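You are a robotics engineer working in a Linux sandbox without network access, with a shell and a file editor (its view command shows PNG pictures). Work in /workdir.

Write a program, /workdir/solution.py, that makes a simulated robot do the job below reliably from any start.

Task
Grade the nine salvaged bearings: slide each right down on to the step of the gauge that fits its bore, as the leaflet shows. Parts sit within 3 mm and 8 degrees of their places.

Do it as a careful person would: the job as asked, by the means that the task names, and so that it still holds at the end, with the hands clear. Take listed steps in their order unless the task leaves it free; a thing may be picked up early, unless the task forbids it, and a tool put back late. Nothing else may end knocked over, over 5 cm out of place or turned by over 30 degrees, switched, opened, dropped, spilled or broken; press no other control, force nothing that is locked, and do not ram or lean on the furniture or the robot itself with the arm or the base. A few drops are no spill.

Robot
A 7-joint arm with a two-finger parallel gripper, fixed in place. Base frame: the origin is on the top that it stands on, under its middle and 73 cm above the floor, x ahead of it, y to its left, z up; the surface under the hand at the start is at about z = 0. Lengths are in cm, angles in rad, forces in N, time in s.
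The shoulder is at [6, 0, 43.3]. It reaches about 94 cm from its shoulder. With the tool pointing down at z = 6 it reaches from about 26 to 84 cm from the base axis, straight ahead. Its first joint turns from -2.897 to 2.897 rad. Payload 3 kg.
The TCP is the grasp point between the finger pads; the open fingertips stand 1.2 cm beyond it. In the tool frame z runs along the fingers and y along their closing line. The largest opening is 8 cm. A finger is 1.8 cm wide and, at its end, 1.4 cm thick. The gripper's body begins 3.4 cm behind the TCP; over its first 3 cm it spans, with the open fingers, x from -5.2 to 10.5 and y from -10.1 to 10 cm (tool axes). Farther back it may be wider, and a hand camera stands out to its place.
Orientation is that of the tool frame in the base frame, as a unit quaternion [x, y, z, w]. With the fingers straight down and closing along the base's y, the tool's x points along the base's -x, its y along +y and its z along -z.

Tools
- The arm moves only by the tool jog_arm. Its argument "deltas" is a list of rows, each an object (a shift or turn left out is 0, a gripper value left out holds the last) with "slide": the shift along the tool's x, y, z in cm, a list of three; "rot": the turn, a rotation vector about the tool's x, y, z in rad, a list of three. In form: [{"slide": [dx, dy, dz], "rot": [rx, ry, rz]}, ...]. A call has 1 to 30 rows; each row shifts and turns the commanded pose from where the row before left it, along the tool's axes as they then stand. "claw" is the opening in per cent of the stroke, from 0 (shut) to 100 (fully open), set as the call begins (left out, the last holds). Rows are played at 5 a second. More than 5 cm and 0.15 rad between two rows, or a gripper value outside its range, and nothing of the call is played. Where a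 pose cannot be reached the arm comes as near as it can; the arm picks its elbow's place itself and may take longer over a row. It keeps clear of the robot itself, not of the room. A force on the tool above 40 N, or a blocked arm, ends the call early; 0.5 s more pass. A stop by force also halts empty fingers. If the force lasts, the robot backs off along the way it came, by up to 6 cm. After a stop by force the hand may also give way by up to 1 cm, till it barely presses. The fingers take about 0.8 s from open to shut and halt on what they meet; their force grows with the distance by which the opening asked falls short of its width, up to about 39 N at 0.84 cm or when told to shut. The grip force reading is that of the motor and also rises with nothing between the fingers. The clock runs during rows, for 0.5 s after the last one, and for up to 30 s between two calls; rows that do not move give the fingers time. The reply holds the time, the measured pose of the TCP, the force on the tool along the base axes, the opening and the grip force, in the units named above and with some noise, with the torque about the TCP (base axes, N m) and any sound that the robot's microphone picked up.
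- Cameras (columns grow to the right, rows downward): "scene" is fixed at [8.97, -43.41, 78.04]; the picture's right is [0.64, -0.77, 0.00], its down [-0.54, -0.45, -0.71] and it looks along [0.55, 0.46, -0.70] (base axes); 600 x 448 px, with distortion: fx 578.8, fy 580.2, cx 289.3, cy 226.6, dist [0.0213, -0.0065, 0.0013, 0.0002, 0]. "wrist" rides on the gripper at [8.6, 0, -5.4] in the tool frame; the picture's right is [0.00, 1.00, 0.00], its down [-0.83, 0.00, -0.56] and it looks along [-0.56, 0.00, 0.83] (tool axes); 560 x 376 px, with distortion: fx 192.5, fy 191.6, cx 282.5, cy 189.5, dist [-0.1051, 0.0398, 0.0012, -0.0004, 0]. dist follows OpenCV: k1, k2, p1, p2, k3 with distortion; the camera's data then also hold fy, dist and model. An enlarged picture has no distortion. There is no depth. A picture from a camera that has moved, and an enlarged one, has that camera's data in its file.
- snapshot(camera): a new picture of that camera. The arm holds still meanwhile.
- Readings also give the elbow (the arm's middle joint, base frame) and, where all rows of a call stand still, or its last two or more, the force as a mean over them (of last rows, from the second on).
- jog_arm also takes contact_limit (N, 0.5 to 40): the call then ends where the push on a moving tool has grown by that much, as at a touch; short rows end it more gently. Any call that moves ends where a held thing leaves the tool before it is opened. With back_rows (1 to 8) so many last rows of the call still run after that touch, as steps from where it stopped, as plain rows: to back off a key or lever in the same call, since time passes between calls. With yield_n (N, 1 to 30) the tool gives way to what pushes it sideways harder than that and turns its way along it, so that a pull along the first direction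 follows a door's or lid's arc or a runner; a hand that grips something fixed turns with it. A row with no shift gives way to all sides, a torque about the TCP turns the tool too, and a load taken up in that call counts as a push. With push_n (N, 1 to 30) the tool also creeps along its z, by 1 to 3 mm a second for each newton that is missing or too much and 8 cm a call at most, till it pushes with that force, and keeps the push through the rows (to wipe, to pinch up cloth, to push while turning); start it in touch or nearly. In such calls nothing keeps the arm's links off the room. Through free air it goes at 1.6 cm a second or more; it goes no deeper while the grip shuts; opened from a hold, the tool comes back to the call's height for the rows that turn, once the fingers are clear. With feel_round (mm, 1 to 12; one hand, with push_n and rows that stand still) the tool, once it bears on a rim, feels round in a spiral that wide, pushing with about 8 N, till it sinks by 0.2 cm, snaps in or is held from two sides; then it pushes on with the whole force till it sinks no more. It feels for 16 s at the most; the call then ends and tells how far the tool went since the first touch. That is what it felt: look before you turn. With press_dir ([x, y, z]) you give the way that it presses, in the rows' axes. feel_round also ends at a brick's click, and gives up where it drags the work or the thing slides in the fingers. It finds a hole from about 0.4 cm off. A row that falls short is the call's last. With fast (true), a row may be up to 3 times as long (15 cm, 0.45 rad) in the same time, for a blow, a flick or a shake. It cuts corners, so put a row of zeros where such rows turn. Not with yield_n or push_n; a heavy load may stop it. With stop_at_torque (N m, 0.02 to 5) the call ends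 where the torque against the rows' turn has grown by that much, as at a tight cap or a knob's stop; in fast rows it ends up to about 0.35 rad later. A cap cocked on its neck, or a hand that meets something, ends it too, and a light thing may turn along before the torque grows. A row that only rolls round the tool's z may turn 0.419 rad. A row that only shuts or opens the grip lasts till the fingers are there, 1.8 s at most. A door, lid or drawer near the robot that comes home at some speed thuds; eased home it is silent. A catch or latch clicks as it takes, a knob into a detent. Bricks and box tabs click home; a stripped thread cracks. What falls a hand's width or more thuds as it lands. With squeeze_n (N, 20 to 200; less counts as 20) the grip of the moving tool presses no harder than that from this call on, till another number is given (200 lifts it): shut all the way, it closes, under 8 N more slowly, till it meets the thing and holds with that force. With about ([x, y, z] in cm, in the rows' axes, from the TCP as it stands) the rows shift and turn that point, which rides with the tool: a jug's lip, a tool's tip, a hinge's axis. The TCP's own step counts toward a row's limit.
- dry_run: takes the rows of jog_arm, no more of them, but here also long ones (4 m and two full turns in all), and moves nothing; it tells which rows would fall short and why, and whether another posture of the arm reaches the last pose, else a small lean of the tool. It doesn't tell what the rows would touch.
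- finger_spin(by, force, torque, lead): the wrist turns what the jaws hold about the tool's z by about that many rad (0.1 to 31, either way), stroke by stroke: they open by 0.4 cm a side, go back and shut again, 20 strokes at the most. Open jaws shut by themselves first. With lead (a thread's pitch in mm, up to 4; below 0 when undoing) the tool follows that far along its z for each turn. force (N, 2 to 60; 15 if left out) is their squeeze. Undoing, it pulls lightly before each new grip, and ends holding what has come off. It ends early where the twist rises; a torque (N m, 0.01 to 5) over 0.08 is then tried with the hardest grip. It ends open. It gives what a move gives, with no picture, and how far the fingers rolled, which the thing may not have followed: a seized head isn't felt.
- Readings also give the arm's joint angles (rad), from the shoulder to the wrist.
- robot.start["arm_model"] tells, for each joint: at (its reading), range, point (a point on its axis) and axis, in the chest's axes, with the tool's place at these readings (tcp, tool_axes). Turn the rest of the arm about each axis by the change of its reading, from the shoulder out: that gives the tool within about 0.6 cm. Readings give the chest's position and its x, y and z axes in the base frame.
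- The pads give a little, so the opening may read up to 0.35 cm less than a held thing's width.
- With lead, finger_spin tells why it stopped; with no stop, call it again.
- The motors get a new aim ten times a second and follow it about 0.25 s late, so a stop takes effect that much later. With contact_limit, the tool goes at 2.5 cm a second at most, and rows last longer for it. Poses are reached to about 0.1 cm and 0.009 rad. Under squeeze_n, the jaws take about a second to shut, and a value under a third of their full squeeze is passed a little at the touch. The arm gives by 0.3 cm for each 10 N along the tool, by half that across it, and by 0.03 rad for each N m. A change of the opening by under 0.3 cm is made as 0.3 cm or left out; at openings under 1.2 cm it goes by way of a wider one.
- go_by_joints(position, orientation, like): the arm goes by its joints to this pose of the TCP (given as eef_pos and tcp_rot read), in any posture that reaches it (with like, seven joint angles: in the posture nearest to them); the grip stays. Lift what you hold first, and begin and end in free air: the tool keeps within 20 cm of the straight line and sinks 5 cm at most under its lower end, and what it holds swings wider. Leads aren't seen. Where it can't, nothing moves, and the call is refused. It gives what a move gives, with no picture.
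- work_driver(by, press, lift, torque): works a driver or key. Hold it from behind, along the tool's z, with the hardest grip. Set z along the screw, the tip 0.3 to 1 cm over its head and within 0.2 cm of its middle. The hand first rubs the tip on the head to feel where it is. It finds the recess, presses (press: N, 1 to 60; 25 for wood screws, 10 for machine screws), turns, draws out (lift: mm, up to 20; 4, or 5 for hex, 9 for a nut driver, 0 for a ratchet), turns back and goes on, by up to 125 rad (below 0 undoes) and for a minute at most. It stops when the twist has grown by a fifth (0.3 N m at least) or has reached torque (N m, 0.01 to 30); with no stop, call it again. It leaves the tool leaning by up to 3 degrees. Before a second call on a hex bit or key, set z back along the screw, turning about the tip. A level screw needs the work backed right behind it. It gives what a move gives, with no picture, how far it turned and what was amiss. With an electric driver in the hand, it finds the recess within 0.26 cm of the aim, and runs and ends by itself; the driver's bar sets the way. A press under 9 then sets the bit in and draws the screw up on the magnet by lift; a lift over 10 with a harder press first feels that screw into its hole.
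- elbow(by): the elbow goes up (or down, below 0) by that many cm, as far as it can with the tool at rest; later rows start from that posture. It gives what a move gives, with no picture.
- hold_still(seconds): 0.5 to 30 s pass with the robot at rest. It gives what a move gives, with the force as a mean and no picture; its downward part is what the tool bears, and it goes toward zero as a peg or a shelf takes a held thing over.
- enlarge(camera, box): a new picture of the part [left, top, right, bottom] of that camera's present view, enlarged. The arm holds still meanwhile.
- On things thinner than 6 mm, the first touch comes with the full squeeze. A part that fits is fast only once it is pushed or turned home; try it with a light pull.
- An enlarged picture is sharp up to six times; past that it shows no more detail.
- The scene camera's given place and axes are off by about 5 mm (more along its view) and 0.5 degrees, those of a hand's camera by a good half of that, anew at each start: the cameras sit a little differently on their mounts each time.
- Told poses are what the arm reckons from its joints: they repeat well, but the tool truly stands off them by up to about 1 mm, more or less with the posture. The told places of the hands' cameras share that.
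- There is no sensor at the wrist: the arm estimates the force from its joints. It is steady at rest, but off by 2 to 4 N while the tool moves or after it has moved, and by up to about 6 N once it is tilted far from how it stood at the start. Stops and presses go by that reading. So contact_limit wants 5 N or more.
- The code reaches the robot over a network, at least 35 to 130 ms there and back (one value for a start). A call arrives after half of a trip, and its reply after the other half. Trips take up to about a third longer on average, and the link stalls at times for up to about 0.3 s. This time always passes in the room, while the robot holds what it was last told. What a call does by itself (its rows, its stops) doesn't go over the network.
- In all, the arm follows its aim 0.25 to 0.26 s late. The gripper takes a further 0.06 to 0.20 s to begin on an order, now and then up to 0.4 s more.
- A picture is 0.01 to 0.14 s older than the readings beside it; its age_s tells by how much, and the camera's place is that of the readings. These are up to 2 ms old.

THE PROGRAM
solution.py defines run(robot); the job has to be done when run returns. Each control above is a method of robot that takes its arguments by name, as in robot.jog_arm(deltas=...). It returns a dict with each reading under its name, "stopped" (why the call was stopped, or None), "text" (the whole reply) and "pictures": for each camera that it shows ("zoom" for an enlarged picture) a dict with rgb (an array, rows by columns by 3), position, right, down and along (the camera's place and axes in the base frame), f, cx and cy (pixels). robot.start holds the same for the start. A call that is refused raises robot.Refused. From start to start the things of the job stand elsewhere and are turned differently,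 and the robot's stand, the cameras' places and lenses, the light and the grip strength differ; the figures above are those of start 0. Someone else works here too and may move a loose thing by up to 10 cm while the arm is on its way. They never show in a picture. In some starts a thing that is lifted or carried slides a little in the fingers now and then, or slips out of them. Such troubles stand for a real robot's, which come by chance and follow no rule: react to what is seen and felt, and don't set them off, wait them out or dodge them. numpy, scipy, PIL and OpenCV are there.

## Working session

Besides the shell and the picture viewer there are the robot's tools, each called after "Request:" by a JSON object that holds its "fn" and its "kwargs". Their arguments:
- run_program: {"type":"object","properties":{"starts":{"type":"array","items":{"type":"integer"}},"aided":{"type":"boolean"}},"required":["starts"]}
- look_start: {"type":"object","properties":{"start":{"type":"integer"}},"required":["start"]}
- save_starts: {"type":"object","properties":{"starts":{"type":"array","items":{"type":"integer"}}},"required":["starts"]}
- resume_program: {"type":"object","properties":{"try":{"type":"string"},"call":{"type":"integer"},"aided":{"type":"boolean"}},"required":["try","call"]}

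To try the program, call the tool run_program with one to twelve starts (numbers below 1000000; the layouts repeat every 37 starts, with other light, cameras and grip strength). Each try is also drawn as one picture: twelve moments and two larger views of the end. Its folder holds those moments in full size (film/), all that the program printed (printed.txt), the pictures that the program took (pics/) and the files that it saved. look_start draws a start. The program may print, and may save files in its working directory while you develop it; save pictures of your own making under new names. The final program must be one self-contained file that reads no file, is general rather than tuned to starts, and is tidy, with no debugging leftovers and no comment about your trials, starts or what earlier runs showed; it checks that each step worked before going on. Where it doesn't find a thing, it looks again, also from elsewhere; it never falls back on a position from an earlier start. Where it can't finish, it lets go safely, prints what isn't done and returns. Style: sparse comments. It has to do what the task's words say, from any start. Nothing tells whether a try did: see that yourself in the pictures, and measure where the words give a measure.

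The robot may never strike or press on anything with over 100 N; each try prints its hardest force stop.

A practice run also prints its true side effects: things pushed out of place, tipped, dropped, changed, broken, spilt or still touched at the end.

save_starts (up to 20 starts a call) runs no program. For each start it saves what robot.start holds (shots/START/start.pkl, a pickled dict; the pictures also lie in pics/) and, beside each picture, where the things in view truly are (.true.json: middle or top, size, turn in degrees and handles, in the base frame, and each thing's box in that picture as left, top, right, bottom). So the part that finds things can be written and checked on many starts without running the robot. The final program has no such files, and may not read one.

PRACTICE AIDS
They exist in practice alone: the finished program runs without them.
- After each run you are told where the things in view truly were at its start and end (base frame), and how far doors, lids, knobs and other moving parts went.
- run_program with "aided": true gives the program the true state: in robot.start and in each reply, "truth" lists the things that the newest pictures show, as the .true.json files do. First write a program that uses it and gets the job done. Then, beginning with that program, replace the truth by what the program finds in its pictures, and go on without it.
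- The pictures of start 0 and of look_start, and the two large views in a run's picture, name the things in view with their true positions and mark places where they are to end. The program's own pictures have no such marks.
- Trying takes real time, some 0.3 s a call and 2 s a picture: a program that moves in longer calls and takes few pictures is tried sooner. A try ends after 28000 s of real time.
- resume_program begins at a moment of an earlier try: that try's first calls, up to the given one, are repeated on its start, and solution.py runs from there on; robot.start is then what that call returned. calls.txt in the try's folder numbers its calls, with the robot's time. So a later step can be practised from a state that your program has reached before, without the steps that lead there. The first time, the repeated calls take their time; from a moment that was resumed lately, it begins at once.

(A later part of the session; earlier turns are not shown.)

```bash
cd /workdir; cat solution.py | sed -n 480,1020p
```

```text
    for guess in sorted(guesses, key=lambda ring: -ring.score):
        distance = np.linalg.norm(guess.top - picture.position)
        if any(ring.score > 0.8 and angle(ring.top - picture.position, guess.top - picture.position) * distance
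               < guess.kind.bore and not look_alike(picture, ring, guess) for ring in rings):
            continue
        alike = [g for g in tried if g.kind == guess.kind and look_alike(picture, g, guess)]
        repeats = sum(angle(g.normal, guess.normal) < 0.2 for g in alike)
        if len(alike) > 3 or repeats > 1 or doubt(guess) > 0.3 + 0.08 * distance:
            continue
        tried.append(guess)
        ring = fit_ring(picture, guess, (3, 3, 2, 2))
        if ring.score > 0.5 and doubt(ring) < 0.3 + 0.02 * distance:
            rings.append(ring)
    return sorted(rings, key=lambda r: angle(r.normal, UP) + doubt(r) - 10 * r.score - 2 * wall_match(picture, r))


def box_distance(points, low, high):
    gap = np.maximum(low - points, points - high)
    return np.linalg.norm(np.maximum(gap, 0), axis=-1) + np.minimum(gap.max(-1), 0)


def disc_distance(points, top, normal, radius, depth):
    offset = points - top
    height = offset @ normal
    out = np.sqrt(np.maximum((offset * offset).sum(-1) - height ** 2, 0)) - radius
    over = np.abs(height + depth / 2) - depth / 2
    return np.hypot(np.maximum(out, 0), np.maximum(over, 0)) + np.minimum(np.maximum(out, over), 0)


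def box_points(low, high, spacing, padding):
    """Rows of (x, y, z, padding) all over a box."""
    points = grid(*[np.linspace(a, b, int(np.ceil((b - a) / spacing)) + 1) for a, b in zip(low, high)])
    points = points[(np.isclose(points, low) | np.isclose(points, high)).any(1)]
    return np.c_[points, np.full(len(points), padding)]


# Corners, point spacing and padding of the gripper's body, the arm's last link, the plug and the camera.
HAND_BOXES = [
    ([-1.7, -10.2, -3.4], [1.7, 10.2, -3.4], 1.03, 0.1),
    ([-2.1, -10.2, -6.5], [2.1, 10.2, -4.6], 2.1, 0.25),
    ([-2.6, -10.2, -11.0], [2.6, 10.2, -8.5], 2.7, 0.5),
    ([-3.5, -7.0, -13.5], [3.5, 3.5, -10.5], 3.5, 0.4),
    ([-4.3, -2.0, -13.5], [4.3, 2.0, -10.5], 3.0, 0.3),
    ([-5.2, -2.0, -8.2], [-3.0, 2.0, -4.6], 2.0, 0.4),
    ([7.8, -1.3, -8.3], [11.0, 1.3, -4.9], 1.8, 0.3),
]
HAND_BODY = np.concatenate([
    *[box_points(*box) for box in HAND_BOXES],
    [[x, 0, -10.5 + 0.35 * x, 1.5] for x in (3, 5, 7)],
    [[0, y, -13, 2.5] for y in (-7, 8)],
    [[0, 0, z, 4.8] for z in (-14, -17, -20, -23)],
])


def hand_points(opening, held=None):
    side = opening / 2
    finger = np.concatenate([box_points([-0.9, side, -0.6], [0.9, side + 1.4, 1.2], 0.7, 0),
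                             box_points([-1.05, side, -3.4], [1.05, side + 2.6, -1.2], 1.2, 0.1)])
    parts = [HAND_BODY, finger, finger * [1, -1, 1, 1]]
    if held is not None:
        disc = grid(span(1, 0.25), span(1, 0.25), [0]) * held.kind.outer
        disc = disc[np.linalg.norm(disc, axis=1) <= held.kind.outer] @ tip_to(held.normal).T
        parts.append(np.c_[disc + held.top - held.kind.width * held.normal, np.full(len(disc), 0.1)])
    return np.concatenate(parts)


def underside(ring):
    out = spokes(24) @ tip_to(ring.normal).T
    radii = np.linspace(ring.kind.bore + 0.1, ring.kind.outer - 0.03, 3)
    return ring.top - ring.kind.width * ring.normal + np.concatenate([r * out for r in radii])


class World:
    """What is known to stand on the table, as signed distances."""

    def __init__(self):
        self.gauge = self.board = self.leaflet = None
        self.loose, self.last_seen, self.seated = {}, {}, []

    def feet(self):
        return placed(self.gauge, POST_PLACES)

    def load(self, post):
        return sum(kind.post == post for kind in self.seated)

    def seat(self, kind):
        return Ring(kind, self.feet()[kind.post] + (STEP_TOPS[kind.post, kind.step - 1] + kind.width) * UP, UP, 1)

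    def is_seated(self, ring):
        return np.linalg.norm(ring.top - self.seat(ring.kind).top) < 0.22 and angle(ring.normal, UP) < 0.1

    def to_ground(self, points):
        if self.board is None:
            return points[..., 2]
        return np.minimum(points[..., 2], box_distance(local(self.board, points), -BOARD, BOARD))

    def to_parts(self, points, padding=0.0, skip=None):
        """Distance to the gauge and the bearings, less the padding, up to 3 cm."""
        distance = np.full(points.shape[:-1], 3.0)
        low = points[..., 2] - padding < STEP_TOPS.max() + 3
        if self.gauge is None or not low.any():
            return distance
        points, padding = points[low], np.broadcast_to(padding, low.shape)[low]
        discs = [(foot + top * UP, UP, radius, top) for foot, tops, radii in zip(self.feet(), STEP_TOPS, STEP_RADII)
                 for top, radius in zip(tops, radii)]
        discs += [(ring.top, ring.normal, ring.kind.outer, ring.kind.width)
                  for ring in [*self.loose.values(), *map(self.seat, self.seated)] if ring.kind != skip]
        nearest = box_distance(local(self.gauge, points), -PLATE, PLATE)
        reach = 3 + padding.max()
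        bounds = points.min(0) - reach, points.max(0) + reach
        for disc, away in zip(discs, box_distance(np.array([disc[0] for disc in discs]), *bounds)):
            if away < disc[2] + 1.5:
                nearest = np.minimum(nearest, disc_distance(points, *disc))
        distance[low] = np.minimum(nearest - padding, 3)
        return distance

    def to_leaflet(self, points):
        if self.leaflet is None:
            return points[..., 2] - LEAFLET_FACE[2, 2]
        points = local(self.leaflet, points)
        low, high = LEAFLET_FACE[0], LEAFLET_FACE[2]
        front = (points - low) @ unit(np.cross([1, 0, 0], high - low))
        return np.maximum(front, box_distance(points, low, np.array([high[0], -low[1], high[2]])))

    @staticmethod
    def to_stand(points):
        plate = box_distance(points, np.array([-19, -13, 7]), np.array([15, 21.5, 10]))
        column = np.hypot(points[..., 0] - 6, points[..., 1]) - 8.4
        pole = np.hypot(points[..., 0] + 15, points[..., 1] - 17) - 3
        return np.minimum(np.minimum(plate, pole), np.maximum(column, points[..., 2] - 52))

    def to_back(self, points):
        """Distance to the unmapped space behind the leaflet, where the wall is."""
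        if self.leaflet is None:
            return np.inf
        back = local(self.gauge, self.leaflet * [1, 1, 0])[1]
        return abs(back) + 14 - np.sign(back) * local(self.gauge, points)[..., 1]

    def to_tall(self, points):
        leaflet = self.to_leaflet(points) - np.clip(0.15 * points[..., 2] - 0.2, 0, 1)
        return np.minimum(np.minimum(leaflet, self.to_back(points)), self.to_stand(points) - 0.5)

    def to_tips(self, poses):
        """Distance from the gripper's body to the posts' thin ends, which could pass between its points."""
        if self.gauge is None:
            return np.inf
        radii = np.tile(STEP_RADII[:, 3], 6)
        tips = self.feet() + np.outer(STEP_TOPS[:, 3] - STEP_RADII[:, 3], UP)
        centres = np.concatenate([tips - down * UP for down in 0.4 * np.arange(6)])
        centres = (centres - poses.position[:, None]) @ poses.axes
        return np.min([box_distance(centres, low, high) - radii for low, high, *_ in HAND_BOXES], axis=(0, 2)) - 0.2

    def room(self, points, padding, skip=None):
        """The least room that each row of points has to the ground, and to everything else."""
        rest = np.minimum(self.to_parts(points, padding, skip), self.to_tall(points) - padding)
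        return (self.to_ground(points) - padding).min(-1), rest.min(-1)

    def explains(self, picture, ring):
        """Whether this sighting is only a drawing on the leaflet or a bearing that is already seated."""
        return (self.to_leaflet(np.linspace(picture.position, ring.top, 30)).min() < 0.3
                or any(misread(picture, ring, self.seat(kind)) for kind in self.seated))

    def open_side(self, ring):
        """The direction from which the ring's face is seen best."""
        sides = unit(UP + np.concatenate([slant * spokes(12) for slant in (0.2, 0.6, 1.0)]))
        face = face_edges(ring.kind, ring.top, ring.normal, 8)[0]
        rays = face[:, None, None] + np.linspace(0.5, 10, 20)[:, None, None] * sides
        covered = (self.to_parts(rays, skip=ring.kind) < 0).any(1).mean(0)
        return sides[np.argmin(3 * covered + angle(sides, ring.normal + UP))]

    def doubt(self, ring):
        """How far the ring is from resting on something, be it another bearing that it hides."""
        points = underside(ring)
        gap = np.minimum(self.to_ground(points), self.to_parts(points, skip=ring.kind)).min()
        return min(abs(gap), abs(gap - 1.2) + 0.2)

    def settled(self, ring):
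        """The ring, levelled if it nearly is, and set on the ground if it nearly touches it."""
        if angle(ring.normal, UP) < 0.05:
            ring = ring._replace(normal=UP)
        gap = self.to_ground(underside(ring)).min()
        return ring._replace(top=ring.top - gap * ring.normal) if gap < 0.2 else ring


def claw_for(opening):
    return min(100.0, float(12.5 * opening))


class Arm:
    def __init__(self, robot):
        self.robot = robot
        model, chest = robot.start['arm_model'], np.array(robot.start['chest position'])
        self.zero = np.array(model['at'])
        self.pivots, self.hinges = np.array(model['point']) + chest, unit(np.array(model['axis']))
        self.home = Pose(np.array(model['tcp']) + chest, turn(rotvec(np.array(model['tool_axes']).T)))
        # Near its limits the arm swings its elbow out.
        self.limits = np.array(model['range']).T + np.array([[0.1, 0.1, 0.1, 0.5, 0.1, 0.15, 0.12], [-0.11] * 7])
        self.aim = None
        self.read(robot.start)

    def read(self, reply):
        """Take in a reply. Rows start from the commanded pose, which is tracked here as the aim."""
        self.pose = Pose(np.array(reply['eef_pos'], float), Rotation.from_quat(reply['tcp_rot']).as_matrix())
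        self.joints, self.width = np.array(reply['joint angles'], float), reply['width']
        if self.aim is None or reply['stopped']:
            self.aim = self.pose
        miss, twist = self.pose.position - self.aim.position, rotvec(self.pose.axes @ self.aim.axes.T)
        gain = 0.4 if np.linalg.norm(miss) < 0.11 and np.linalg.norm(twist) < 0.014 else 1.0
        self.aim = Pose(self.aim.position + gain * miss, turn(gain * twist) @ self.aim.axes)
        return not reply['stopped'] and np.linalg.norm(miss) < 0.5 and np.linalg.norm(twist) < 0.05

    def forward(self, joints):
        """Tool poses, joint pivots and joint axes for rows of joint angles."""
        axes, shift = np.tile(np.eye(3), (len(joints), 1, 1)), 0
        pivots, hinges = [], []
        for j in range(7):
            pivots.append(axes @ self.pivots[j] + shift)
            hinges.append(axes @ self.hinges[j])
            axes = axes @ turn(np.outer(joints[:, j] - self.zero[j], self.hinges[j]))
            shift = pivots[-1] - axes @ self.pivots[j]
        return Pose(axes @ self.home.position + shift, axes @ self.home.axes), np.stack(pivots, 1), np.stack(hinges, 1)

    def solve(self, goals, seeds=None):
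        """Joint angles with the elbow up for rows of poses, and how strained they are (infinite if out of reach)."""
        if seeds is None:
            wrist = goals.position - 20 * goals.axes[:, :, 2]
            azimuth = np.arctan2(wrist[:, 1], wrist[:, 0] - self.pivots[0, 0])
            seeds = np.tile([0, 0.4, 0, 1.9, 0, 0.9, 0], (len(azimuth), 1))
            seeds[:, 0], seeds[:, 6] = azimuth, (azimuth - heading_of(goals.axes) + 3.93) % (2 * np.pi) - 3.93
        joints = np.clip(seeds, *self.limits)
        for pull in [2.0] * 10 + [0.5] * 5 + [0.0] * 10:
            tool, pivots, hinges = self.forward(joints)
            error = np.c_[goals.position - tool.position, 20 * rotvec(goals.axes @ tool.axes.transpose(0, 2, 1))]
            effect = np.concatenate([np.cross(hinges, tool.position[:, None] - pivots), 20 * hinges], 2)
            ease = pull * np.array([0, 0, 4, 0, 1, 0, 0])
            step = np.linalg.solve(effect @ effect.transpose(0, 2, 1) + np.diag(ease + 0.5),
                                   effect @ error[..., None] - (ease * joints)[..., None])[..., 0]
            joints = np.clip(joints + step / np.maximum(1, np.abs(step).max(1, keepdims=True) / 0.4), *self.limits)
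        spare = np.minimum(joints - self.limits[0], self.limits[1] - joints)
        strain = (3 * np.maximum(0.3 - spare, 0).sum(1) + 2 * np.maximum(0.35 - joints[:, 5], 0)
                  + 0.4 * np.abs(joints[:, 4]) + np.abs(joints[:, 2]))
        return joints, np.where(np.linalg.norm(error, axis=1) < 0.05, strain, np.inf)

    def rows(self, poses, step=4.0, twist=0.13):
        rows, start = [], self.aim
        for pose in poses:
            shift, spin = pose.position - start.position, rotvec(start.axes.T @ pose.axes)
            count = int(np.ceil(max(np.linalg.norm(shift) / step, np.linalg.norm(spin) / twist, 1)))
            slide, rot = shift @ start.axes / count, spin / count
            rows += [{'slide': (slide @ turn(rot * i)).tolist(), 'rot': rot.tolist()} for i in range(count)]
            start = pose
        return rows

    def can_follow(self, poses):
        poses = poses[::-(len(poses) // 30 + 1)][::-1]
        try:
            return 'would fall short' not in self.robot.dry_run(deltas=self.rows(poses, np.inf, np.inf))
        except self.robot.Refused:
            return False

    def move(self, poses, step=4.0, **options):
        """Go through the poses on straight lines; False if stopped or short of them."""
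        rows = self.rows(poses, step)
        for first in range(0, len(rows), 30):
            for row in rows[first:first + 30]:
                self.aim = Pose(self.aim.position + self.aim.axes @ row['slide'], self.aim.axes @ turn(row['rot']))
            if not self.read(self.robot.jog_arm(deltas=rows[first:first + 30], **options)):
                return False
        return True

    def raise_elbow(self, joints):
        """Bring the elbow back up if it has drifted away from where this posture has it."""
        planned, actual = self.forward(np.array([joints, self.joints]))[1][:, 3]
        if np.linalg.norm(planned - actual) > 7 and planned[2] > actual[2] + 0.5:
            with suppress(self.robot.Refused):
                self.read(self.robot.elbow(by=float(planned[2] - actual[2])))

    def grip(self, opening):
        self.read(self.robot.jog_arm(deltas=[{'slide': [0, 0, 0]}] * 6, claw=claw_for(opening)))


HEADINGS = np.radians(np.arange(-180, 180, 15))
PITCHES = np.radians(np.arange(-10, 86, 5))


def opening_for(kind, aside=0.0):
    return 2 * (kind.outer + abs(aside)) + 1.1


@cache
def grasped(kind, pitch):
    """The bearing in the tool frame, gripped so that the pads end just above its underside."""
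    axes = hand_axes(0.0, pitch)
    corner = axes @ [-0.9 * np.sign(pitch), 0, 1.2]
    top = [max(corner[0] - 0.3, 0), 0, corner[2] - 0.15 + kind.width]
    return Ring(kind, top @ axes, UP @ axes, 1)


def way_in(goal, along_fingers):
    """Standoff, knee and goal of a grasp; the way in is plumb or along the fingers."""
    knee = shifted(goal, 1.8 * UP)
    return [shifted(knee, 6 * (-goal.axes[:, 2] if along_fingers else UP)), knee, goal]


def square_grasp(ring, option, ahead=0.0):
    """A grasp across the bearing. If the hand comes down aside of it, the closing fingers draw it to their middle."""
    heading, pitch, along_fingers, aside = option
    axes = tip_to(ring.normal) @ hand_axes(heading, pitch)
    inside = grasped(ring.kind, pitch).top + [-ahead, aside, 0] @ hand_axes(0.0, pitch)
    return way_in(Pose(ring.top - axes @ inside, axes), along_fingers)


def skew_grasp(ring, option):
    """A grasp by two opposite points of the rims, for a leaning bearing that leaves no room for a square one."""
    heading, pitch, along_fingers, _, roll = option
    axes = turn(heading * UP) @ turn([roll, 0, 0]) @ hand_axes(0.0, pitch)
    kind, normal = ring.kind, ring.normal @ axes
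    contact = kind.outer * unit([0, 1, 0] - normal[1] * normal) + np.sign(normal[1]) * kind.width / 2 * normal
    inside = np.array([abs(contact[0]) - 0.65, 0, 0.95 - abs(contact[2])])
    return way_in(Pose(middle_of(ring) - axes @ inside, axes), along_fingers)


def adjusted_grasp(plan, old, new):
    """The plan's poses, carried along from the old ring to the new one."""
    goal, change = plan.poses[-1], tip_to(new.normal) @ tip_to(old.normal).T
    return way_in(Pose(new.top + change @ (goal.position - old.top), change @ goal.axes), plan.option[2])


def stand_in(held, normal):
    """A bearing that faces this way and whose underside is level with the held one's lowest point."""
    low = ((underside(held) - middle_of(held)) @ normal).min()
    return held._replace(top=middle_of(held) + (low + held.kind.width) * normal, normal=normal)


def carrying(held, heading, top):
    """The tool pose that holds the bearing level with its top there."""
    axes = turn(heading * UP) @ tip_to(TOOL_DOWN @ held.normal).T @ TOOL_DOWN
    return Pose(top - axes @ held.top, axes)


def placing_poses(held, top, clear, option):
    """Standoff (with the place in the camera's view), hover and goal for bringing the bearing's top there."""
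    heading, short = option
    hover = carrying(held, heading, np.r_[top[:2], clear + 0.8 + held.kind.width])
    ahead = -turn(heading * UP)[:, 0]
    camera = ahead @ hover.axes @ (CAMERA.position - held.top)
    back = max(min(camera, 6.5), camera + 1.65 * (held.kind.outer - camera) + 2)
    return [shifted(hover, 1.3 * UP - back * ahead), hover, carrying(held, heading, top + short * UP)]


def stacked(poses):
    return Pose(*map(np.array, zip(*poses)))


def along(poses):
    """Closely spaced poses on the lines between poses that share their axes."""
    return stacked([Pose(position, a.axes) for a, b in zip(poses, poses[1:]) for position in
                    np.linspace(a.position, b.position, int(np.linalg.norm(b.position - a.position) / 0.9) + 2)])


class Planner:
    def __init__(self, arm, world):
        self.arm, self.world = arm, world
        self.failed_grasps = []

    def hand_room(self, poses, points, skip=None):
        cloud = poses.position[:, None] + points[:, :3] @ poses.axes.transpose(0, 2, 1)
        ground, rest = self.world.room(cloud, points[:, 3], skip)
        return ground, np.minimum(rest, self.world.to_tips(poses))

    def arm_room(self, joints):
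        _, pivots, hinges = self.arm.forward(joints)
        elbow, wrist, side = pivots[:, 3], pivots[:, 5], 6 * hinges[:, 5]
        balls = [wrist + share * (elbow - wrist) for share in (0, 0.2, 0.4)] + [wrist + side, wrist - side]
        return np.minimum(*self.world.room(np.stack(balls, 1), 6.0))

    def hidden(self, pose, target, radius):
        """How far the stand or the leaflet come into the camera's view of the target."""
        eye = pose.position + pose.axes @ CAMERA.position
        share = np.linspace(0.2, 1, 17)
        line = target + share[:, None] * (eye - target)
        return max((radius * (1 - share) - self.world.to_tall(line) - 1).max(), 0)

    def ranked(self, options, lines, costs, judge):
        """Plans for the reachable options, cheapest first. judge(option, poses) adds to the cost and may be slow."""
        joints, strain = self.arm.solve(stacked([poses[-1] for poses in lines]))
        first, more = self.arm.solve(stacked([poses[0] for poses in lines]), joints)
        costs = costs + strain + 0.5 * more + 0.1 * np.abs(first - self.arm.joints).sum(1)
        costs[np.minimum(self.arm_room(joints), self.arm_room(first)) < 0] = np.inf
        queue = sorted((cost, False, i) for i, cost in enumerate(costs))
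        while queue and queue[0][0] < np.inf:
            cost, judged, i = heapq.heappop(queue)
            if judged:
                yield Plan(cost, options[i], first[i], lines[i])
            else:
                heapq.heappush(queue, (cost + judge(options[i], lines[i]), True, i))

    def views(self, target, direction, distance, points):
        options = grid(HEADINGS, np.radians([5, 20, 35, 50, 65]), np.radians([3, 20]))
        heading, pitch, rise = options.T
        axes = hand_axes(heading, pitch)
        sights = np.einsum('nij,nj->ni', axes @ CAMERA.axes, np.c_[0 * rise, -np.sin(rise), np.cos(rise)])
        lines = [[Pose(*pose)] for pose in zip(target - distance * sights - axes @ CAMERA.position, axes)]

        def judge(option, poses):
            if min(self.hand_room(stacked(poses), points)) < 1.2:
                return np.inf
            return self.hidden(poses[0], target, 5)

        return self.ranked(options, lines, 5 * angle(-sights, direction) + 0.5 * rise, judge)

    def grasp_cost(self, ring, option, poses):
        kind, goal, (along_fingers, aside) = ring.kind, poses[-1], option[2:4]
        line, points = along(poses), hand_points(opening_for(kind, aside))
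        if np.min(self.hand_room(stacked([goal]), points, kind)) < 0.05:
            return np.inf
        ground, rest = self.hand_room(line, points, kind)
        cloud = line.position[:, None] + points[:, :3] @ goal.axes.T
        own = disc_distance(cloud, ring.top, ring.normal, kind.outer, kind.width)
        on_post = np.linalg.norm((self.world.feet() - ring.top)[:, :2], axis=1).min() < kind.outer
        if ground.min() < 0.05 or rest.min() < 0.05 or own.min() < 0.25 or on_post and along_fingers:
            return np.inf
        if aside and not self.can_draw(ring, aside, goal):
            return np.inf
        repeats = sum(np.linalg.norm(goal.position - old.position) < 1 and np.linalg.norm(goal.axes - old.axes) < 0.5
                      for old in self.failed_grasps)
        return 3 * max(0.9 - rest.min(), 0) + 2 * self.hidden(poses[0], ring.top, kind.outer) + 3 * repeats

    def can_draw(self, ring, aside, goal):
        """Whether the closing fingers and the bearing between them have a free way."""
        for share in 0.3, 0.65, 1:
            rim = underside(ring) + ring.kind.width / 2 * ring.normal - share * aside * goal.axes[:, 1]
            room = self.hand_room(stacked([goal]), hand_points(opening_for(ring.kind, (1 - share) * aside)), ring.kind)
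            if np.min(room) < 0.05 or min(self.world.room(rim, 0.0, ring.kind)) < -0.2:
                return False
        return True

    def square_grasps(self, ring, ahead=0.0):
        kind = ring.kind
        headings = np.r_[HEADINGS, self.world.leaflet[2] - np.pi / 2]
        options = grid(headings, PITCHES, [0, 1], np.array([0, -0.5, 0.5]) * (8 - opening_for(kind)))
        onward = {}

        def judge(option, poses):
            cost, pitch = self.grasp_cost(ring, option, poses), option[1]
            if cost < np.inf and pitch not in onward:
                plan = next(self.seatings(grasped(kind, pitch)), None)
                onward[pitch] = 20 if plan is None else 0.5 * plan.cost
            return cost + onward.get(pitch, 0)

        lines = [square_grasp(ring, option, ahead) for option in options]
        slope = np.abs([poses[0].axes[2, 1] for poses in lines])
        liked = np.radians(45 if kind.step == 1 else 35)
        costs = 2 * np.abs(options[:, 1] - liked) + 0.4 * options[:, 2] + 2 * (options[:, 3] != 0) + 3 * slope
        return self.ranked(options, lines, costs, judge)

    def skew_grasps(self, ring):
        options = grid(HEADINGS, PITCHES[2:14], [0, 1], [0], np.radians(span(15, 7.5)))
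        lines = [skew_grasp(ring, option) for option in options]
        skew = np.abs([poses[0].axes[:, 1] @ ring.normal for poses in lines])
        return self.ranked(options, lines, np.where(skew < 0.5, 8 * skew, np.inf), partial(self.grasp_cost, ring))

    def grasps(self, ring):
        yield from islice(self.square_grasps(ring), 15)
        # At the end of the arm's reach, the front of the pads has to do.
        for share in 0.4, 0.75:
            yield from islice(self.square_grasps(ring, share * ring.kind.width), 3)
        yield from self.skew_grasps(ring)

    def placings(self, held, top, clear, margin):
        options = grid(HEADINGS, [0, 0.5, 1.0])

        def judge(option, poses):
            ground, rest = self.hand_room(along(poses), hand_points(opening_for(held.kind)), held.kind)
            if ground.min() < 0 or rest.min() < margin:
                return np.inf
            return 3 * max(margin + 0.4 - rest.min(), 0)

        lines = [placing_poses(held, top, clear, option) for option in options]
        return self.ranked(options, lines, 4 * options[:, 1], judge)

    def seatings(self, held):
        return self.placings(held, self.world.seat(held.kind).top, STEP_TOPS[held.kind.post, 3], 0.05)

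    def detours(self, joints):
        """The posture itself and higher ones to get there from."""
        tool = self.arm.forward(joints[None])[0]
        rises = np.array([[2.5], [5], [8], [12], [18], [27]]) * UP
        above = Pose(tool.position + rises, np.repeat(tool.axes, 6, 0))
        raised, strain = self.arm.solve(above, np.tile(joints, (6, 1)))
        high = np.array([joints[0], -0.05, 0, 2.2, 0, 0.9, joints[6]])
        return [joints, *raised[strain < np.inf], *[joints + share * (high - joints) for share in (0.35, 0.7, 1)]]

    def straightened(self, joints):
        """Postures between the same ends that keep the tool on a line and its tilt steady, or None."""
        position, axes = self.arm.forward(joints)[0]
        share = np.linspace(0, 1, len(joints))[:, None]
        swing = np.diff(np.unwrap(heading_of(axes))).sum() * UP
        rest = rotvec(axes[0].T @ turn(-swing) @ axes[-1])
        line = Pose(np.linspace(position[0], position[-1], len(joints)),
                    turn(share * swing) @ axes[0] @ turn(share * rest))
        joints, strain = self.arm.solve(line, joints)
        return joints if strain.max() < np.inf and np.abs(np.diff(joints[1:], axis=0)).max(initial=0) < 0.3 else None

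    def route(self, goal, points, straight):
        """Tool poses on a clear way to this posture, or None."""
        ends = np.array([self.arm.joints, goal])

        def survey(joints):
            tool = self.arm.forward(joints)[0]
            return tool, np.minimum(np.minimum(*self.hand_room(tool, points)), self.arm_room(joints))

        end_tools, end_rooms = survey(ends)

        @cache
        def leg(a, b):
            joints = np.linspace(a, b, int(np.abs(np.subtract(b, a)) @ [36, 36, 18, 24, 12, 12, 6]) + 2)
            joints = self.straightened(joints) if straight else joints
            if joints is None:
                return None
            tool, room = survey(joints)
            away = np.linalg.norm(tool.position[:, None] - end_tools.position, axis=2)
            clear = (room >= np.minimum((end_rooms - 0.15 + 0.15 * away).min(1), 2.2)).all()
            return thinned([Pose(*pose) for pose in zip(*tool)]) if clear else None

        stops = [self.detours(end)[:5 if straight else None] for end in ends]
        ways = np.array([[ends[0], a, b, goal] for a, b in product(*stops)])
        for way in ways[np.linalg.norm(np.diff(ways, axis=1) * [2, 2, 1, 2, 1, 1, 0.5], axis=2).sum(1).argsort()]:
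            steps = [(tuple(a), tuple(b)) for a, b in zip(way, way[1:]) if (a != b).any()]
            if all(leg(*step) for step in steps):
                return [pose for step in steps for pose in leg(*step)]
        return None


def thinned(poses):
    """As few of these poses as make rows of full length, and a halt at the last."""
    kept = [poses[0]]
    for pose, following in zip(poses[1:], poses[2:]):
        if (np.linalg.norm(following.position - kept[-1].position) > 4
                or np.linalg.norm(rotvec(following.axes @ kept[-1].axes.T)) > 0.13):
            kept.append(pose)
```

```bash
cd /workdir; cat solution.py | sed -n 1020,1400p
```

```text
            kept.append(pose)
    return kept[1:] + [poses[-1]] * 2


class Job:
    def __init__(self, robot):
        self.robot, self.arm, self.world = robot, Arm(robot), World()
        self.planner = Planner(self.arm, self.world)
        self.lens = Picture(robot.start['pictures']['wrist'])
        self.mount, self.cast = np.zeros(6), colour_cast(self.lens.data['rgb'])
        self.offset = self.camera_offset(self.lens.data)
        self.held = None
        self.way_out = []

    def camera_offset(self, data):
        return data['position'] - self.arm.pose.position - self.arm.pose.axes @ CAMERA.position

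    def picture(self, data):
        self.offset += 0.25 * (self.camera_offset(data) - self.offset)
        return Picture(data, self.mount, self.offset, self.cast)

    def snapshot(self):
        return self.picture(self.robot.snapshot(camera='wrist')['pictures']['wrist'])

    def zoom(self, target, radius):
        ray = ((target - self.arm.pose.position) @ self.arm.pose.axes - CAMERA.position) @ CAMERA.axes
        point = self.lens.position + self.lens.axes @ (ray - self.mount[:3])
        size = self.lens.size
        half = size * np.clip(radius * self.lens.scale(point) / size[1], 1 / 12, 1 / 2)
        middle = np.clip(self.lens.project(point), half, size - half)
        box = [int(round(v)) for v in np.r_[middle - half, middle + half]]
        return self.picture(self.robot.enlarge(camera='wrist', box=box)['pictures']['zoom'])

    def points(self):
        return hand_points(self.arm.width, self.held)

    def move(self, poses, step=4.0, **options):
        """Move the tool; True if it arrived. Raises Retry if the bearing has left the fingers."""
        arrived = self.arm.move(poses, step, **options)
        if self.held is not None and (not arrived or self.arm.width < 2 * self.held.kind.outer - 0.3):
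            self.arm.grip(0)
            if self.arm.width < 0.5:
                self.world.last_seen[self.held.kind] = self.arm.pose.position * [1, 1, 0]
                self.held = None
                raise Retry('it slipped out of the fingers')
        return arrived

    def go(self, plans, opening=None):
        """Travel to the first pose of the best plan that the arm can carry out."""
        points = self.points() if opening is None else np.r_[self.points(), hand_points(opening)]
        options = {} if opening is None else {'claw': claw_for(opening)}
        for plan in islice(plans, 30):
            for straight in True, False:
                route = self.planner.route(plan.joints, points, straight)
                if route and self.arm.can_follow(route + plan.poses):
                    self.follow(route, **options)
                    self.arm.raise_elbow(plan.joints)
                    return plan
        raise Retry('no clear way for the arm')

    def follow(self, route, **options):
        if not self.move(route, **options):
            near = np.linalg.norm(route[-1].position - self.arm.pose.position) < 2
            if not (near and self.move(route[-1:], 1.0, contact_limit=TOUCH)):
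                raise Retry('the arm did not get there')

    def look_at(self, target, direction, distance):
        self.go(self.planner.views(target, unit(direction), distance, self.points()))

    def rise(self, height):
        self.move([shifted(self.arm.aim, max(height - self.arm.aim.position[2], 0) * UP)])

    def find_gauge(self):
        """Place the gauge, the leaflet and the board, and calibrate the camera on the posts."""
        guesses = [find_plate(Picture(data)) for data in self.robot.start['pictures'].values()]
        places = [gauge * [1, 1, 0] for gauge, score in sorted(guesses, key=lambda guess: -guess[1]) if score > 0.35]
        if self.world.gauge is not None:
            places.insert(0, self.world.gauge * [1, 1, 0])
        around = [(55 * out, UP - 0.6 * out, 48) for out in spokes(10)[[0, 1, -1, 2, -2]]]
        for view in [(place, UP, 42) for place in places] + around:
            try:
                self.look_at(*view)
                overview = self.snapshot()
                gauge, score = find_plate(overview)
                if score > 0.45:
                    self.world.gauge = self.oriented(gauge)
                    return self.measure_table(overview)
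            except Retry:
                continue
        raise Retry('the gauge was not found')

    def oriented(self, gauge):
        """The plate's pose or its half turn, whichever has the posts in their order."""
        turned = gauge + [0, 0, np.pi]
        picture = self.zoom(placed(gauge, [0, 0, 7]), 11)
        scores = [sum(locate_post(picture, post, self.world.load(post), placed(pose, POST_PLACES[post]), 1.0, 0.3)[1]
                      for post in (0, 2)) for pose in (gauge, turned)]
        return gauge if scores[0] > scores[1] else turned

    def measure_table(self, overview):
        world = self.world
        pictures = [overview]
        for side in world.gauge, world.gauge + [0, 0, np.pi]:
            self.look_at(placed(side, [0, 22, 12]), turn(side[2] * UP) @ [0, -0.7, 1], 38)
            pictures.append(self.snapshot())
            leaflet, score = find_leaflet(pictures, side)
            if score > 0.4:
                world.leaflet = leaflet
                break
        else:
            raise Retry('the leaflet was not found')
        self.calibrate_camera()
        for picture in pictures:
            picture.remount(self.mount)
        world.leaflet = find_leaflet(pictures, side)[0]
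        world.board = find_board(pictures, world.gauge)[0]

    def calibrate_camera(self):
        sightings = []
        for side, distance in CALIBRATION_VIEWS:
            feet = self.world.feet()
            try:
                self.look_at(feet[1] + 7.5 * UP, turn((self.world.gauge[2] + side) * UP) @ [0.45, 0, 1], distance)
            except Retry:
                continue
            for post in 0, 2:
                picture = self.zoom(feet[post] + 7.5 * UP, 3.6)
                foot, score = locate_post(picture, post, self.world.load(post), feet[post], 1.2, 0.6)
                if score > 0.5:
                    sightings.append((picture, post, foot))
            while all(sum(seen == post for _, seen, _ in sightings) >= 3 for post in (0, 2)):
                mount, gauge, misfit = calibrate(sightings, self.world.gauge)
                if misfit.max() < 0.07:
                    self.mount, self.world.gauge = mount, gauge
                    return
                del sightings[misfit.argmax()]
        raise Retry('the posts could not be measured')

    def note_rings(self, picture):
        """Update the loose bearings from a picture, and return those that it shows."""
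        world, seen = self.world, {}
        for ring in find_rings(picture, [kind for kind in KINDS if kind not in world.seated], world.doubt):
            repeated = ring.kind in seen or any(look_alike(picture, ring, other) for other in seen.values())
            if repeated or world.explains(picture, ring):
                continue
            if ring.score > SURE or np.linalg.norm(ring.top - world.loose.get(ring.kind, ring).top) < 1.5:
                seen[ring.kind] = world.loose[ring.kind] = world.settled(ring)
            if ring.score > SURE:
                world.last_seen[ring.kind] = ring.top * [1, 1, 0]
        return seen

    def scan(self, spot, direction=UP):
        try:
            self.look_at(spot + 2 * UP, direction, 27)
        except Retry:
            return
        known = set(self.world.loose)
        for kind, ring in self.note_rings(self.zoom(spot + 2 * UP, 12)).items():
            if ring.score < SURE and kind not in known:
                self.world.loose.pop(kind)
                self.note_rings(self.zoom(ring.top, kind.outer + 2))

    def survey(self):
        for spot in placed(self.world.board, [[-24, 8, 0], [-24, -8, 0], [23, -8, 0], [23, 8, 0]]):
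            self.scan(spot)

    def find(self, kind):
        """Look for the bearing where it was last seen, then ever farther off, from above and from the side."""
        world = self.world
        last = world.last_seen.get(kind, world.gauge * [1, 1, 0])
        spots = placed(world.board, grid(span(48, 16), span(32, 16), [0]))
        spots = [spot for spot in spots if np.linalg.norm(spot) < 98 and world.to_tall(spot + 8 * UP) > -3]
        spots = [last] + sorted(spots, key=lambda spot: np.linalg.norm(spot - last))
        slants = [UP + 0.8 * out for out in spokes(3)]
        views = [(spot, UP) for spot in spots[:7]] + [(spot, slant) for slant in slants for spot in spots[:1]]
        views += [(spot, UP) for spot in spots[7:]] + [(spot, slant) for slant in slants[:2] for spot in spots[1:16]]
        for view in views:
            if kind in world.loose:
                return
            self.scan(*view)
        if kind not in world.loose:
            raise Lost('it was not found')

    def sight(self, ring):
        return self.note_rings(self.zoom(ring.top, ring.kind.outer + 3.5)).get(ring.kind)

    def approach(self, kind):
        """Bring the open fingers to a standoff from the bearing, and return the plan for the grasp."""
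        inspected = False
        for _ in range(5):
            expected = self.world.loose[kind]
            plan = self.go(self.planner.grasps(expected), opening_for(kind))
            ring = self.sight(expected)
            if ring is None and inspected:
                return plan
            if ring is None:
                # The gauge may hide it from the standoff.
                self.look_at(expected.top, self.world.open_side(expected), 18)
                inspected = self.sight(expected) is not None
                if not inspected:
                    raise Retry('it is not where it was seen')
                continue
            poses = adjusted_grasp(plan, expected, ring)
            close = np.linalg.norm(ring.top - expected.top) < 1.0 and angle(ring.normal, expected.normal) < 0.15
            if close and self.planner.grasp_cost(ring, plan.option, poses) < np.inf:
                return plan._replace(poses=poses)
        raise Retry('its place is unclear')

    def pick(self, kind):
        try:
            plan = self.approach(kind)
        finally:
            ring = self.world.loose.pop(kind)
        (standoff, knee, goal), opening = plan.poses, opening_for(kind, plan.option[3])
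        self.planner.failed_grasps.append(goal)
        self.way_out = [standoff]
        if not self.move([standoff, knee], 1.0, contact_limit=TOUCH, claw=claw_for(opening)):
            raise Retry('the hand touched something on its way in')
        self.way_out = [knee, standoff]
        self.move([goal], 0.3, contact_limit=TOUCH)
        if np.linalg.norm(self.arm.pose.position - goal.position) > 0.25:
            raise Retry('the fingers touched something')
        self.arm.grip(0)
        held = ring_in_tool(ring, self.arm.pose)
        skew = abs(held.normal[1])
        if not -0.35 < self.arm.width - 2 * kind.outer < 0.15 + skew * kind.width:
            self.arm.grip(opening)
            raise Retry('the fingers did not close on it')
        self.planner.failed_grasps.pop()
        self.held = held._replace(top=held.top - middle_of(held) * [0, 1, 0])
        self.withdraw()
        if skew > 0.07:
            raise Retry('it has to be laid flat first')

    def withdraw(self):
        poses, self.way_out = self.way_out, []
        for pose in poses:
            self.move([pose], 1.5)

    def measure_held(self):
        """Measure how the bearing sits in the fingers."""
        kind = self.held.kind
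        guess = ring_in_base(self.held, self.arm.pose)
        picture = self.zoom(guess.top, kind.outer + 1.0)

        def doubt(ring):
            inside = ring_in_tool(ring, picture.tool())
            middle = middle_of(inside)
            return max(abs(middle[1]), np.linalg.norm(middle) - 2.2, abs(inside.normal[1]))

        rings = find_rings(picture, [kind], doubt)
        if not rings:
            raise Retry('it cannot be seen in the fingers')
        self.held = ring_in_tool(rings[0], picture.tool())

    def measure_post(self, kind):
        """The seat's place as the camera sees it from here."""
        foot = self.world.feet()[kind.post]
        first = max(kind.step - 1, 1)
        picture = self.zoom(foot + STEP_TOPS[kind.post, first:].mean() * UP, STEP_RADII[kind.post, first] + 1.3)
        found, score = locate_post(picture, kind.post, kind.step - 1, foot, 0.6, 0.05)
        if score < 0.45:
            raise Moved('its post is not where it was seen')
        return self.world.seat(kind).top + (found - foot) * [1, 1, 0]

    def slide_on(self, kind):
        step_top, tip = STEP_TOPS[kind.post, [kind.step, 3]]
        for nudge in NUDGES:
            self.measure_held()
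            plan = self.go(self.planner.seatings(self.held))
            # Under load the hand gives way along its fingers, which shifts a leaning hand sideways.
            fingers = plan.poses[-1].axes[:, 2]
            seat = self.measure_post(kind) + turn(plan.option[0] * UP) @ nudge - 0.13 * fingers[2] * fingers * [1, 1, 0]
            standoff, hover, goal = placing_poses(self.held, seat, tip, plan.option)
            self.move([shifted(hover, 1.3 * UP), hover], 1.5)
            before = self.held
            self.measure_held()
            if np.linalg.norm(self.held.top - before.top) > 0.4 or angle(self.held.normal, before.normal) > 0.1:
                self.move([shifted(hover, 2 * UP)], 1.5)
                continue
            standoff, hover, goal = placing_poses(self.held, seat, tip, plan.option)
            self.way_out = [shifted(hover, 1.3 * UP)]
            entry = shifted(goal, (step_top + 0.3 + kind.width - seat[2] - plan.option[1]) * UP)
            if self.move([hover, hover, entry], 0.5, contact_limit=TOUCH):
                if self.move([shifted(goal, -0.05 * UP)], 0.12, contact_limit=TOUCH):
                    return self.let_go()
                self.measure_held()
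                ring = ring_in_base(self.held, self.arm.pose)
                if ring.top[2] - kind.width < step_top - 0.7:
                    return self.let_go()
            self.withdraw()
        raise Retry('it does not go on to its step')

    def let_go(self):
        self.arm.grip(opening_for(self.held.kind))
        self.held = None
        self.withdraw()

    def check_seated(self, kind):
        seat = self.world.seat(kind)
        self.world.last_seen[kind] = seat.top * [1, 1, 0]
        for side in None, -1.2, 0.6, 2.6:
            if side is not None:
                self.look_at(seat.top, turn((self.world.gauge[2] + side) * UP) @ [0.35, 0, 1], 19)
            picture = self.zoom(seat.top, kind.outer + 1.5)
            for ring in [fit_ring(picture, seat, (5, 3, 2))] + find_rings(picture, [kind], self.world.doubt):
                if ring.score > 0.5 and self.world.is_seated(ring):
                    return self.world.seated.append(kind)
        raise Retry('it is not down on its step')

    def put_down(self):
        """Lay the held bearing on a free spot of the board: flat, or else rim first."""
        world, kind = self.world, self.held.kind
        spots = placed(world.board, grid(span(24, 4), span(10, 5), [BOARD[2]]))
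        free = np.minimum(world.to_parts(spots + UP, kind.outer), world.to_tall(spots + 8 * UP) - 8)
        effort = np.linalg.norm(spots - self.arm.pose.position, axis=1) + np.abs(np.linalg.norm(spots, axis=1) - 50)
        order = np.argsort(effort - 15 * np.minimum(free, 3))
        spots = spots[order[free[order] > 1]][:5]
        for normal, spot in product((self.held.normal, grasped(kind, np.pi / 4).normal), spots):
            with suppress(Retry):
                plan = self.go(self.planner.placings(stand_in(self.held, normal), spot + kind.width * UP, 5, 0.9))
                self.way_out = plan.poses[1:2]
                self.move(plan.poses[1:], 0.5, contact_limit=TOUCH)
                world.last_seen[kind] = spot * [1, 1, 0]
                self.let_go()
            if self.held is None:
                return

    def recover(self):
        """Get clear, and empty the hand."""
        with suppress(Retry):
            self.withdraw()
            if self.held is not None:
                self.put_down()
            if self.held is not None:
                self.way_out = [self.arm.aim]
                self.move([shifted(self.arm.aim, -self.arm.aim.position * UP)], 0.5, contact_limit=TOUCH)
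                self.world.last_seen[self.held.kind] = self.arm.pose.position * [1, 1, 0]
                self.let_go()

    def grade(self, kind):
        for _ in range(6):
            try:
                self.find(kind)
                if self.world.is_seated(self.world.loose[kind]):
                    del self.world.loose[kind]
                else:
                    self.pick(kind)
                    self.slide_on(kind)
                return self.check_seated(kind)
            except Retry as reason:
                print(f'{kind.name} bearing: {reason}')
                self.recover()
                if isinstance(reason, Lost):
                    return
                if isinstance(reason, Moved):
                    self.find_gauge()

    def run(self):
        self.rise(38)
        self.find_gauge()
        self.survey()
        for step in 1, 2, 3:
            for kind in 2 * [kind for kind in KINDS if kind.step == step]:
                if self.world.load(kind.post) == step - 1:
                    self.grade(kind)


def run(robot):
    job = Job(robot)
    try:
        job.run()
    except (Retry, robot.Refused) as reason:
        print(f'Stopped: {reason}')
        job.recover()
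    job.rise(22)
    missing = [kind.name for kind in KINDS if kind not in job.world.seated]
    print('Not seated: ' + ', '.join(missing) if missing else 'All nine bearings are seated.')
```

View /workdir/runs/055_start178/film.png

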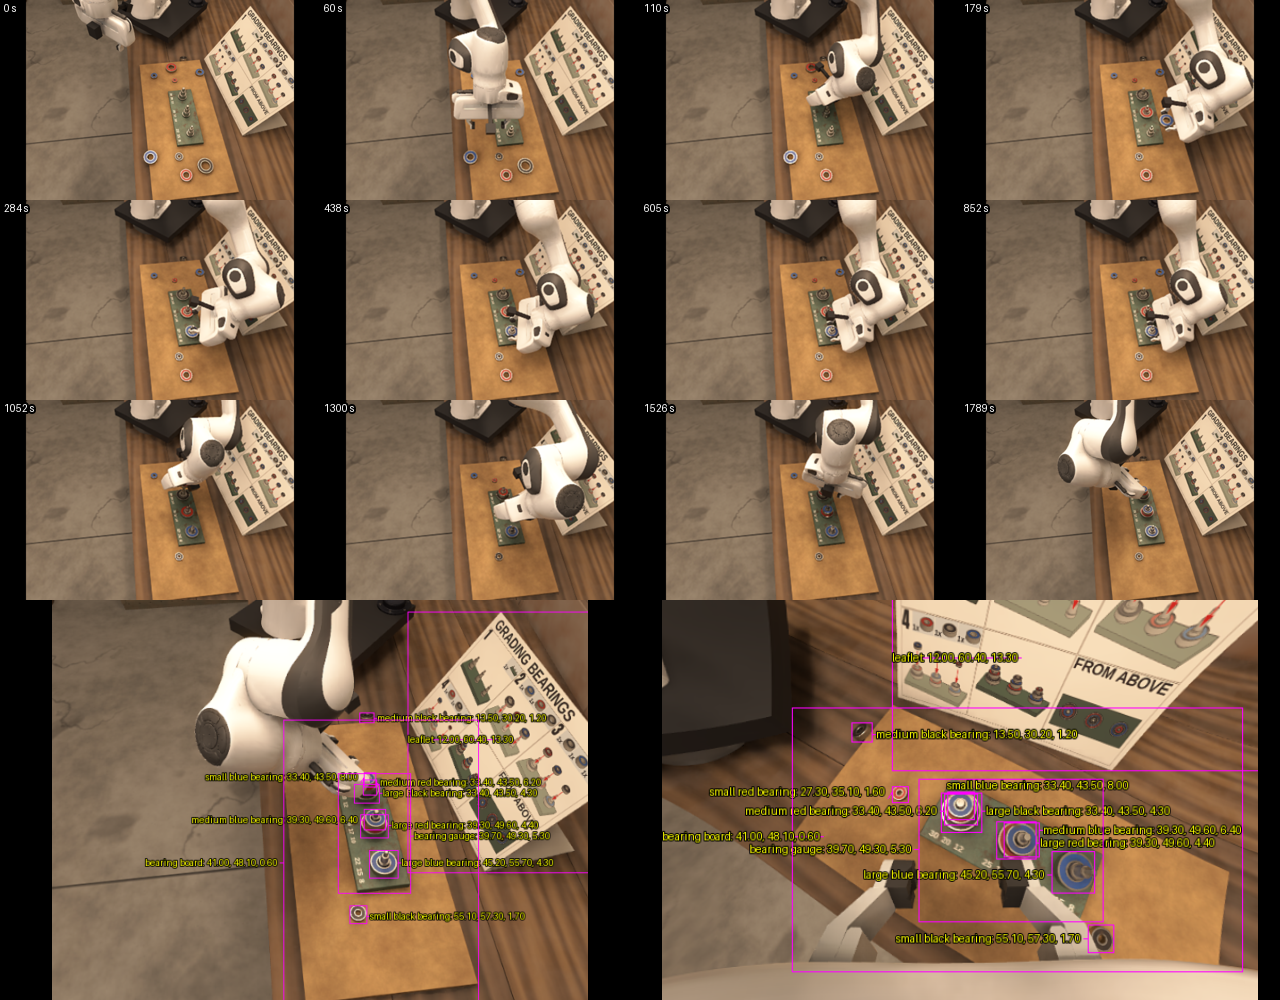

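```bash
cd /workdir/runs/055_start178; head -150 calls.txt | cut -c1-220; ls pics | head -150 | tr '\n' ' '
```

```text
1 0.8 s jog_arm
2 4.7 s dry_run
3 7.1 s jog_arm
4 7.2 s snapshot
5 8.7 s enlarge
6 9.8 s dry_run
7 14.6 s jog_arm
8 14.8 s snapshot
9 16.0 s dry_run
10 18.0 s jog_arm
11 18.2 s enlarge
12 19.0 s enlarge
13 20.2 s dry_run
14 21.8 s jog_arm
15 21.9 s enlarge
16 23.0 s enlarge
17 24.4 s dry_run
18 31.0 s jog_arm
19 34.2 s jog_arm
20 34.3 s enlarge
21 35.2 s enlarge
22 38.0 s dry_run
23 42.6 s jog_arm
24 42.8 s enlarge
25 47.1 s enlarge
26 48.7 s dry_run
27 50.7 s jog_arm
28 50.8 s enlarge
29 53.8 s dry_run
30 60.5 s jog_arm
31 61.5 s jog_arm
32 62.9 s elbow
33 63.0 s enlarge
34 66.0 s dry_run
35 67.6 s jog_arm
36 67.8 s enlarge
37 79.7 s dry_run
38 82.0 s jog_arm
39 82.1 s enlarge
40 88.1 s jog_arm
41 89.9 s jog_arm
42 91.9 s jog_arm
43 93.0 s jog_arm
44 94.4 s jog_arm
45 94.5 s enlarge
46 96.8 s dry_run
47 103.0 s jog_arm
48 104.2 s elbow
49 104.4 s enlarge
50 105.9 s jog_arm
51 106.0 s enlarge
52 109.6 s jog_arm
53 113.2 s jog_arm
54 115.2 s jog_arm
55 116.9 s jog_arm
56 117.0 s enlarge
57 121.8 s dry_run
58 123.6 s jog_arm
59 123.8 s enlarge
60 128.8 s jog_arm
61 130.6 s jog_arm
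62 132.7 s jog_arm
63 133.7 s jog_arm
64 135.3 s jog_arm
65 135.4 s enlarge
66 136.8 s dry_run
67 139.6 s jog_arm
68 139.7 s enlarge
69 141.5 s jog_arm
70 141.6 s enlarge
71 145.2 s jog_arm
72 150.2 s jog_arm
73 152.2 s jog_arm
74 154.1 s jog_arm
75 154.2 s enlarge
76 160.3 s dry_run
77 162.9 s jog_arm
78 163.0 s enlarge
79 167.5 s jog_arm
80 169.3 s jog_arm
81 171.8 s jog_arm
82 172.8 s jog_arm
83 174.6 s jog_arm
84 174.7 s enlarge
85 176.3 s dry_run
86 179.0 s jog_arm
87 179.1 s enlarge
88 180.9 s jog_arm
89 181.0 s enlarge
90 183.2 s jog_arm
91 183.3 s enlarge
92 184.9 s dry_run
93 186.5 s jog_arm
94 186.6 s enlarge
95 188.4 s jog_arm
96 188.6 s enlarge
97 192.2 s jog_arm
98 194.8 s jog_arm
99 196.6 s jog_arm
100 196.7 s enlarge
101 199.0 s jog_arm
102 200.8 s jog_arm
103 201.3 s dry_run
104 202.8 s jog_arm
105 202.9 s enlarge
106 211.8 s dry_run
107 213.2 s jog_arm
108 213.4 s enlarge
109 219.8 s jog_arm
110 221.7 s jog_arm
111 223.7 s jog_arm
112 224.7 s jog_arm
113 226.3 s jog_arm
114 226.5 s enlarge
115 227.7 s dry_run
116 229.5 s jog_arm
117 229.6 s enlarge
118 231.2 s jog_arm
119 231.3 s enlarge
120 234.5 s jog_arm
121 239.3 s jog_arm
122 241.3 s jog_arm
123 243.1 s jog_arm
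124 243.2 s enlarge
125 244.2 s dry_run
126 246.4 s jog_arm
127 246.6 s enlarge
128 247.3 s dry_run
129 252.2 s jog_arm
130 253.3 s elbow
131 253.4 s enlarge
132 254.2 s dry_run
133 260.9 s jog_arm
134 264.9 s jog_arm
135 266.1 s elbow
136 266.2 s enlarge
137 267.0 s dry_run
138 269.1 s jog_arm
139 269.2 s enlarge
140 279.2 s dry_run
141 284.4 s jog_arm
142 284.5 s enlarge
143 291.8 s jog_arm
144 293.6 s jog_arm
145 295.8 s jog_arm
146 296.8 s jog_arm
147 298.4 s jog_arm
148 298.6 s enlarge
149 299.9 s dry_run
150 301.7 s jog_arm
000_scene.json 000_scene.png 000_wrist.json 000_wrist.png 005_wrist.json 005_wrist.png 006_zoom.json 006_zoom.png 010_wrist.json 010_wrist.png 013_zoom.json 013_zoom.png 014_zoom.json 014_zoom.png 018_zoom.json 018_zoom.png 019_zoom.json 019_zoom.png 024_zoom.json 024_zoom.png 025_zoom.json 025_zoom.png 029_zoom.json 029_zoom.png 030_zoom.json 030_zoom.png 034_zoom.json 034_zoom.png 041_zoom.json 041_zoom.png 045_zoom.json 045_zoom.png 049_zoom.json 049_zoom.png 057_zoom.json 057_zoom.png 062_zoom.json 062_zoom.png 064_zoom.json 064_zoom.png 071_zoom.json 071_zoom.png 075_zoom.json 075_zoom.png 082_zoom.json 082_zoom.png 086_zoom.json 086_zoom.png 088_zoom.json 088_zoom.png 094_zoom.json 094_zoom.png 098_zoom.json 098_zoom.png 105_zoom.json 105_zoom.png 109_zoom.json 109_zoom.png 111_zoom.json 111_zoom.png 113_zoom.json 113_zoom.png 116_zoom.json 116_zoom.png 119_zoom.json 119_zoom.png 123_zoom.json 123_zoom.png 129_zoom.json 129_zoom.png 133_zoom.json 133_zoom.png 140_zoom.json 140_zoom.png 143_zoom.json 143_zoom.png 145_zoom.json 145_zoom.png 151_zoom.json 151_zoom.png 154_zoom.json 154_zoom.png 159_zoom.json 159_zoom.png 165_zoom.json 165_zoom.png 168_zoom.json 168_zoom.png 172_zoom.json 172_zoom.png 178_zoom.json 178_zoom.png 182_zoom.json 182_zoom.png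 184_zoom.json 184_zoom.png 190_zoom.json 190_zoom.png 193_zoom.json 193_zoom.png 197_zoom.json 197_zoom.png 203_zoom.json 203_zoom.png 206_zoom.json 206_zoom.png 210_zoom.json 210_zoom.png 217_zoom.json 217_zoom.png 220_zoom.json 220_zoom.png 222_zoom.json 222_zoom.png 227_zoom.json 227_zoom.png 231_zoom.json 231_zoom.png 235_zoom.json 235_zoom.png 240_zoom.json 240_zoom.png 244_zoom.json 244_zoom.png 247_zoom.json 247_zoom.png 254_zoom.json 254_zoom.png 257_zoom.json 257_zoom.png 259_zoom.json 259_zoom.png 265_zoom.json 265_zoom.png 268_zoom.json 268_zoom.png 272_zoom.json 272_zoom.png 277_zoom.json 277_zoom.png 281_zoom.json 281_zoom.png 284_zoom.json 284_zoom.png 291_zoom.json 291_zoom.png 294_zoom.json 294_zoom.png 296_zoom.json 296_zoom.png 
```

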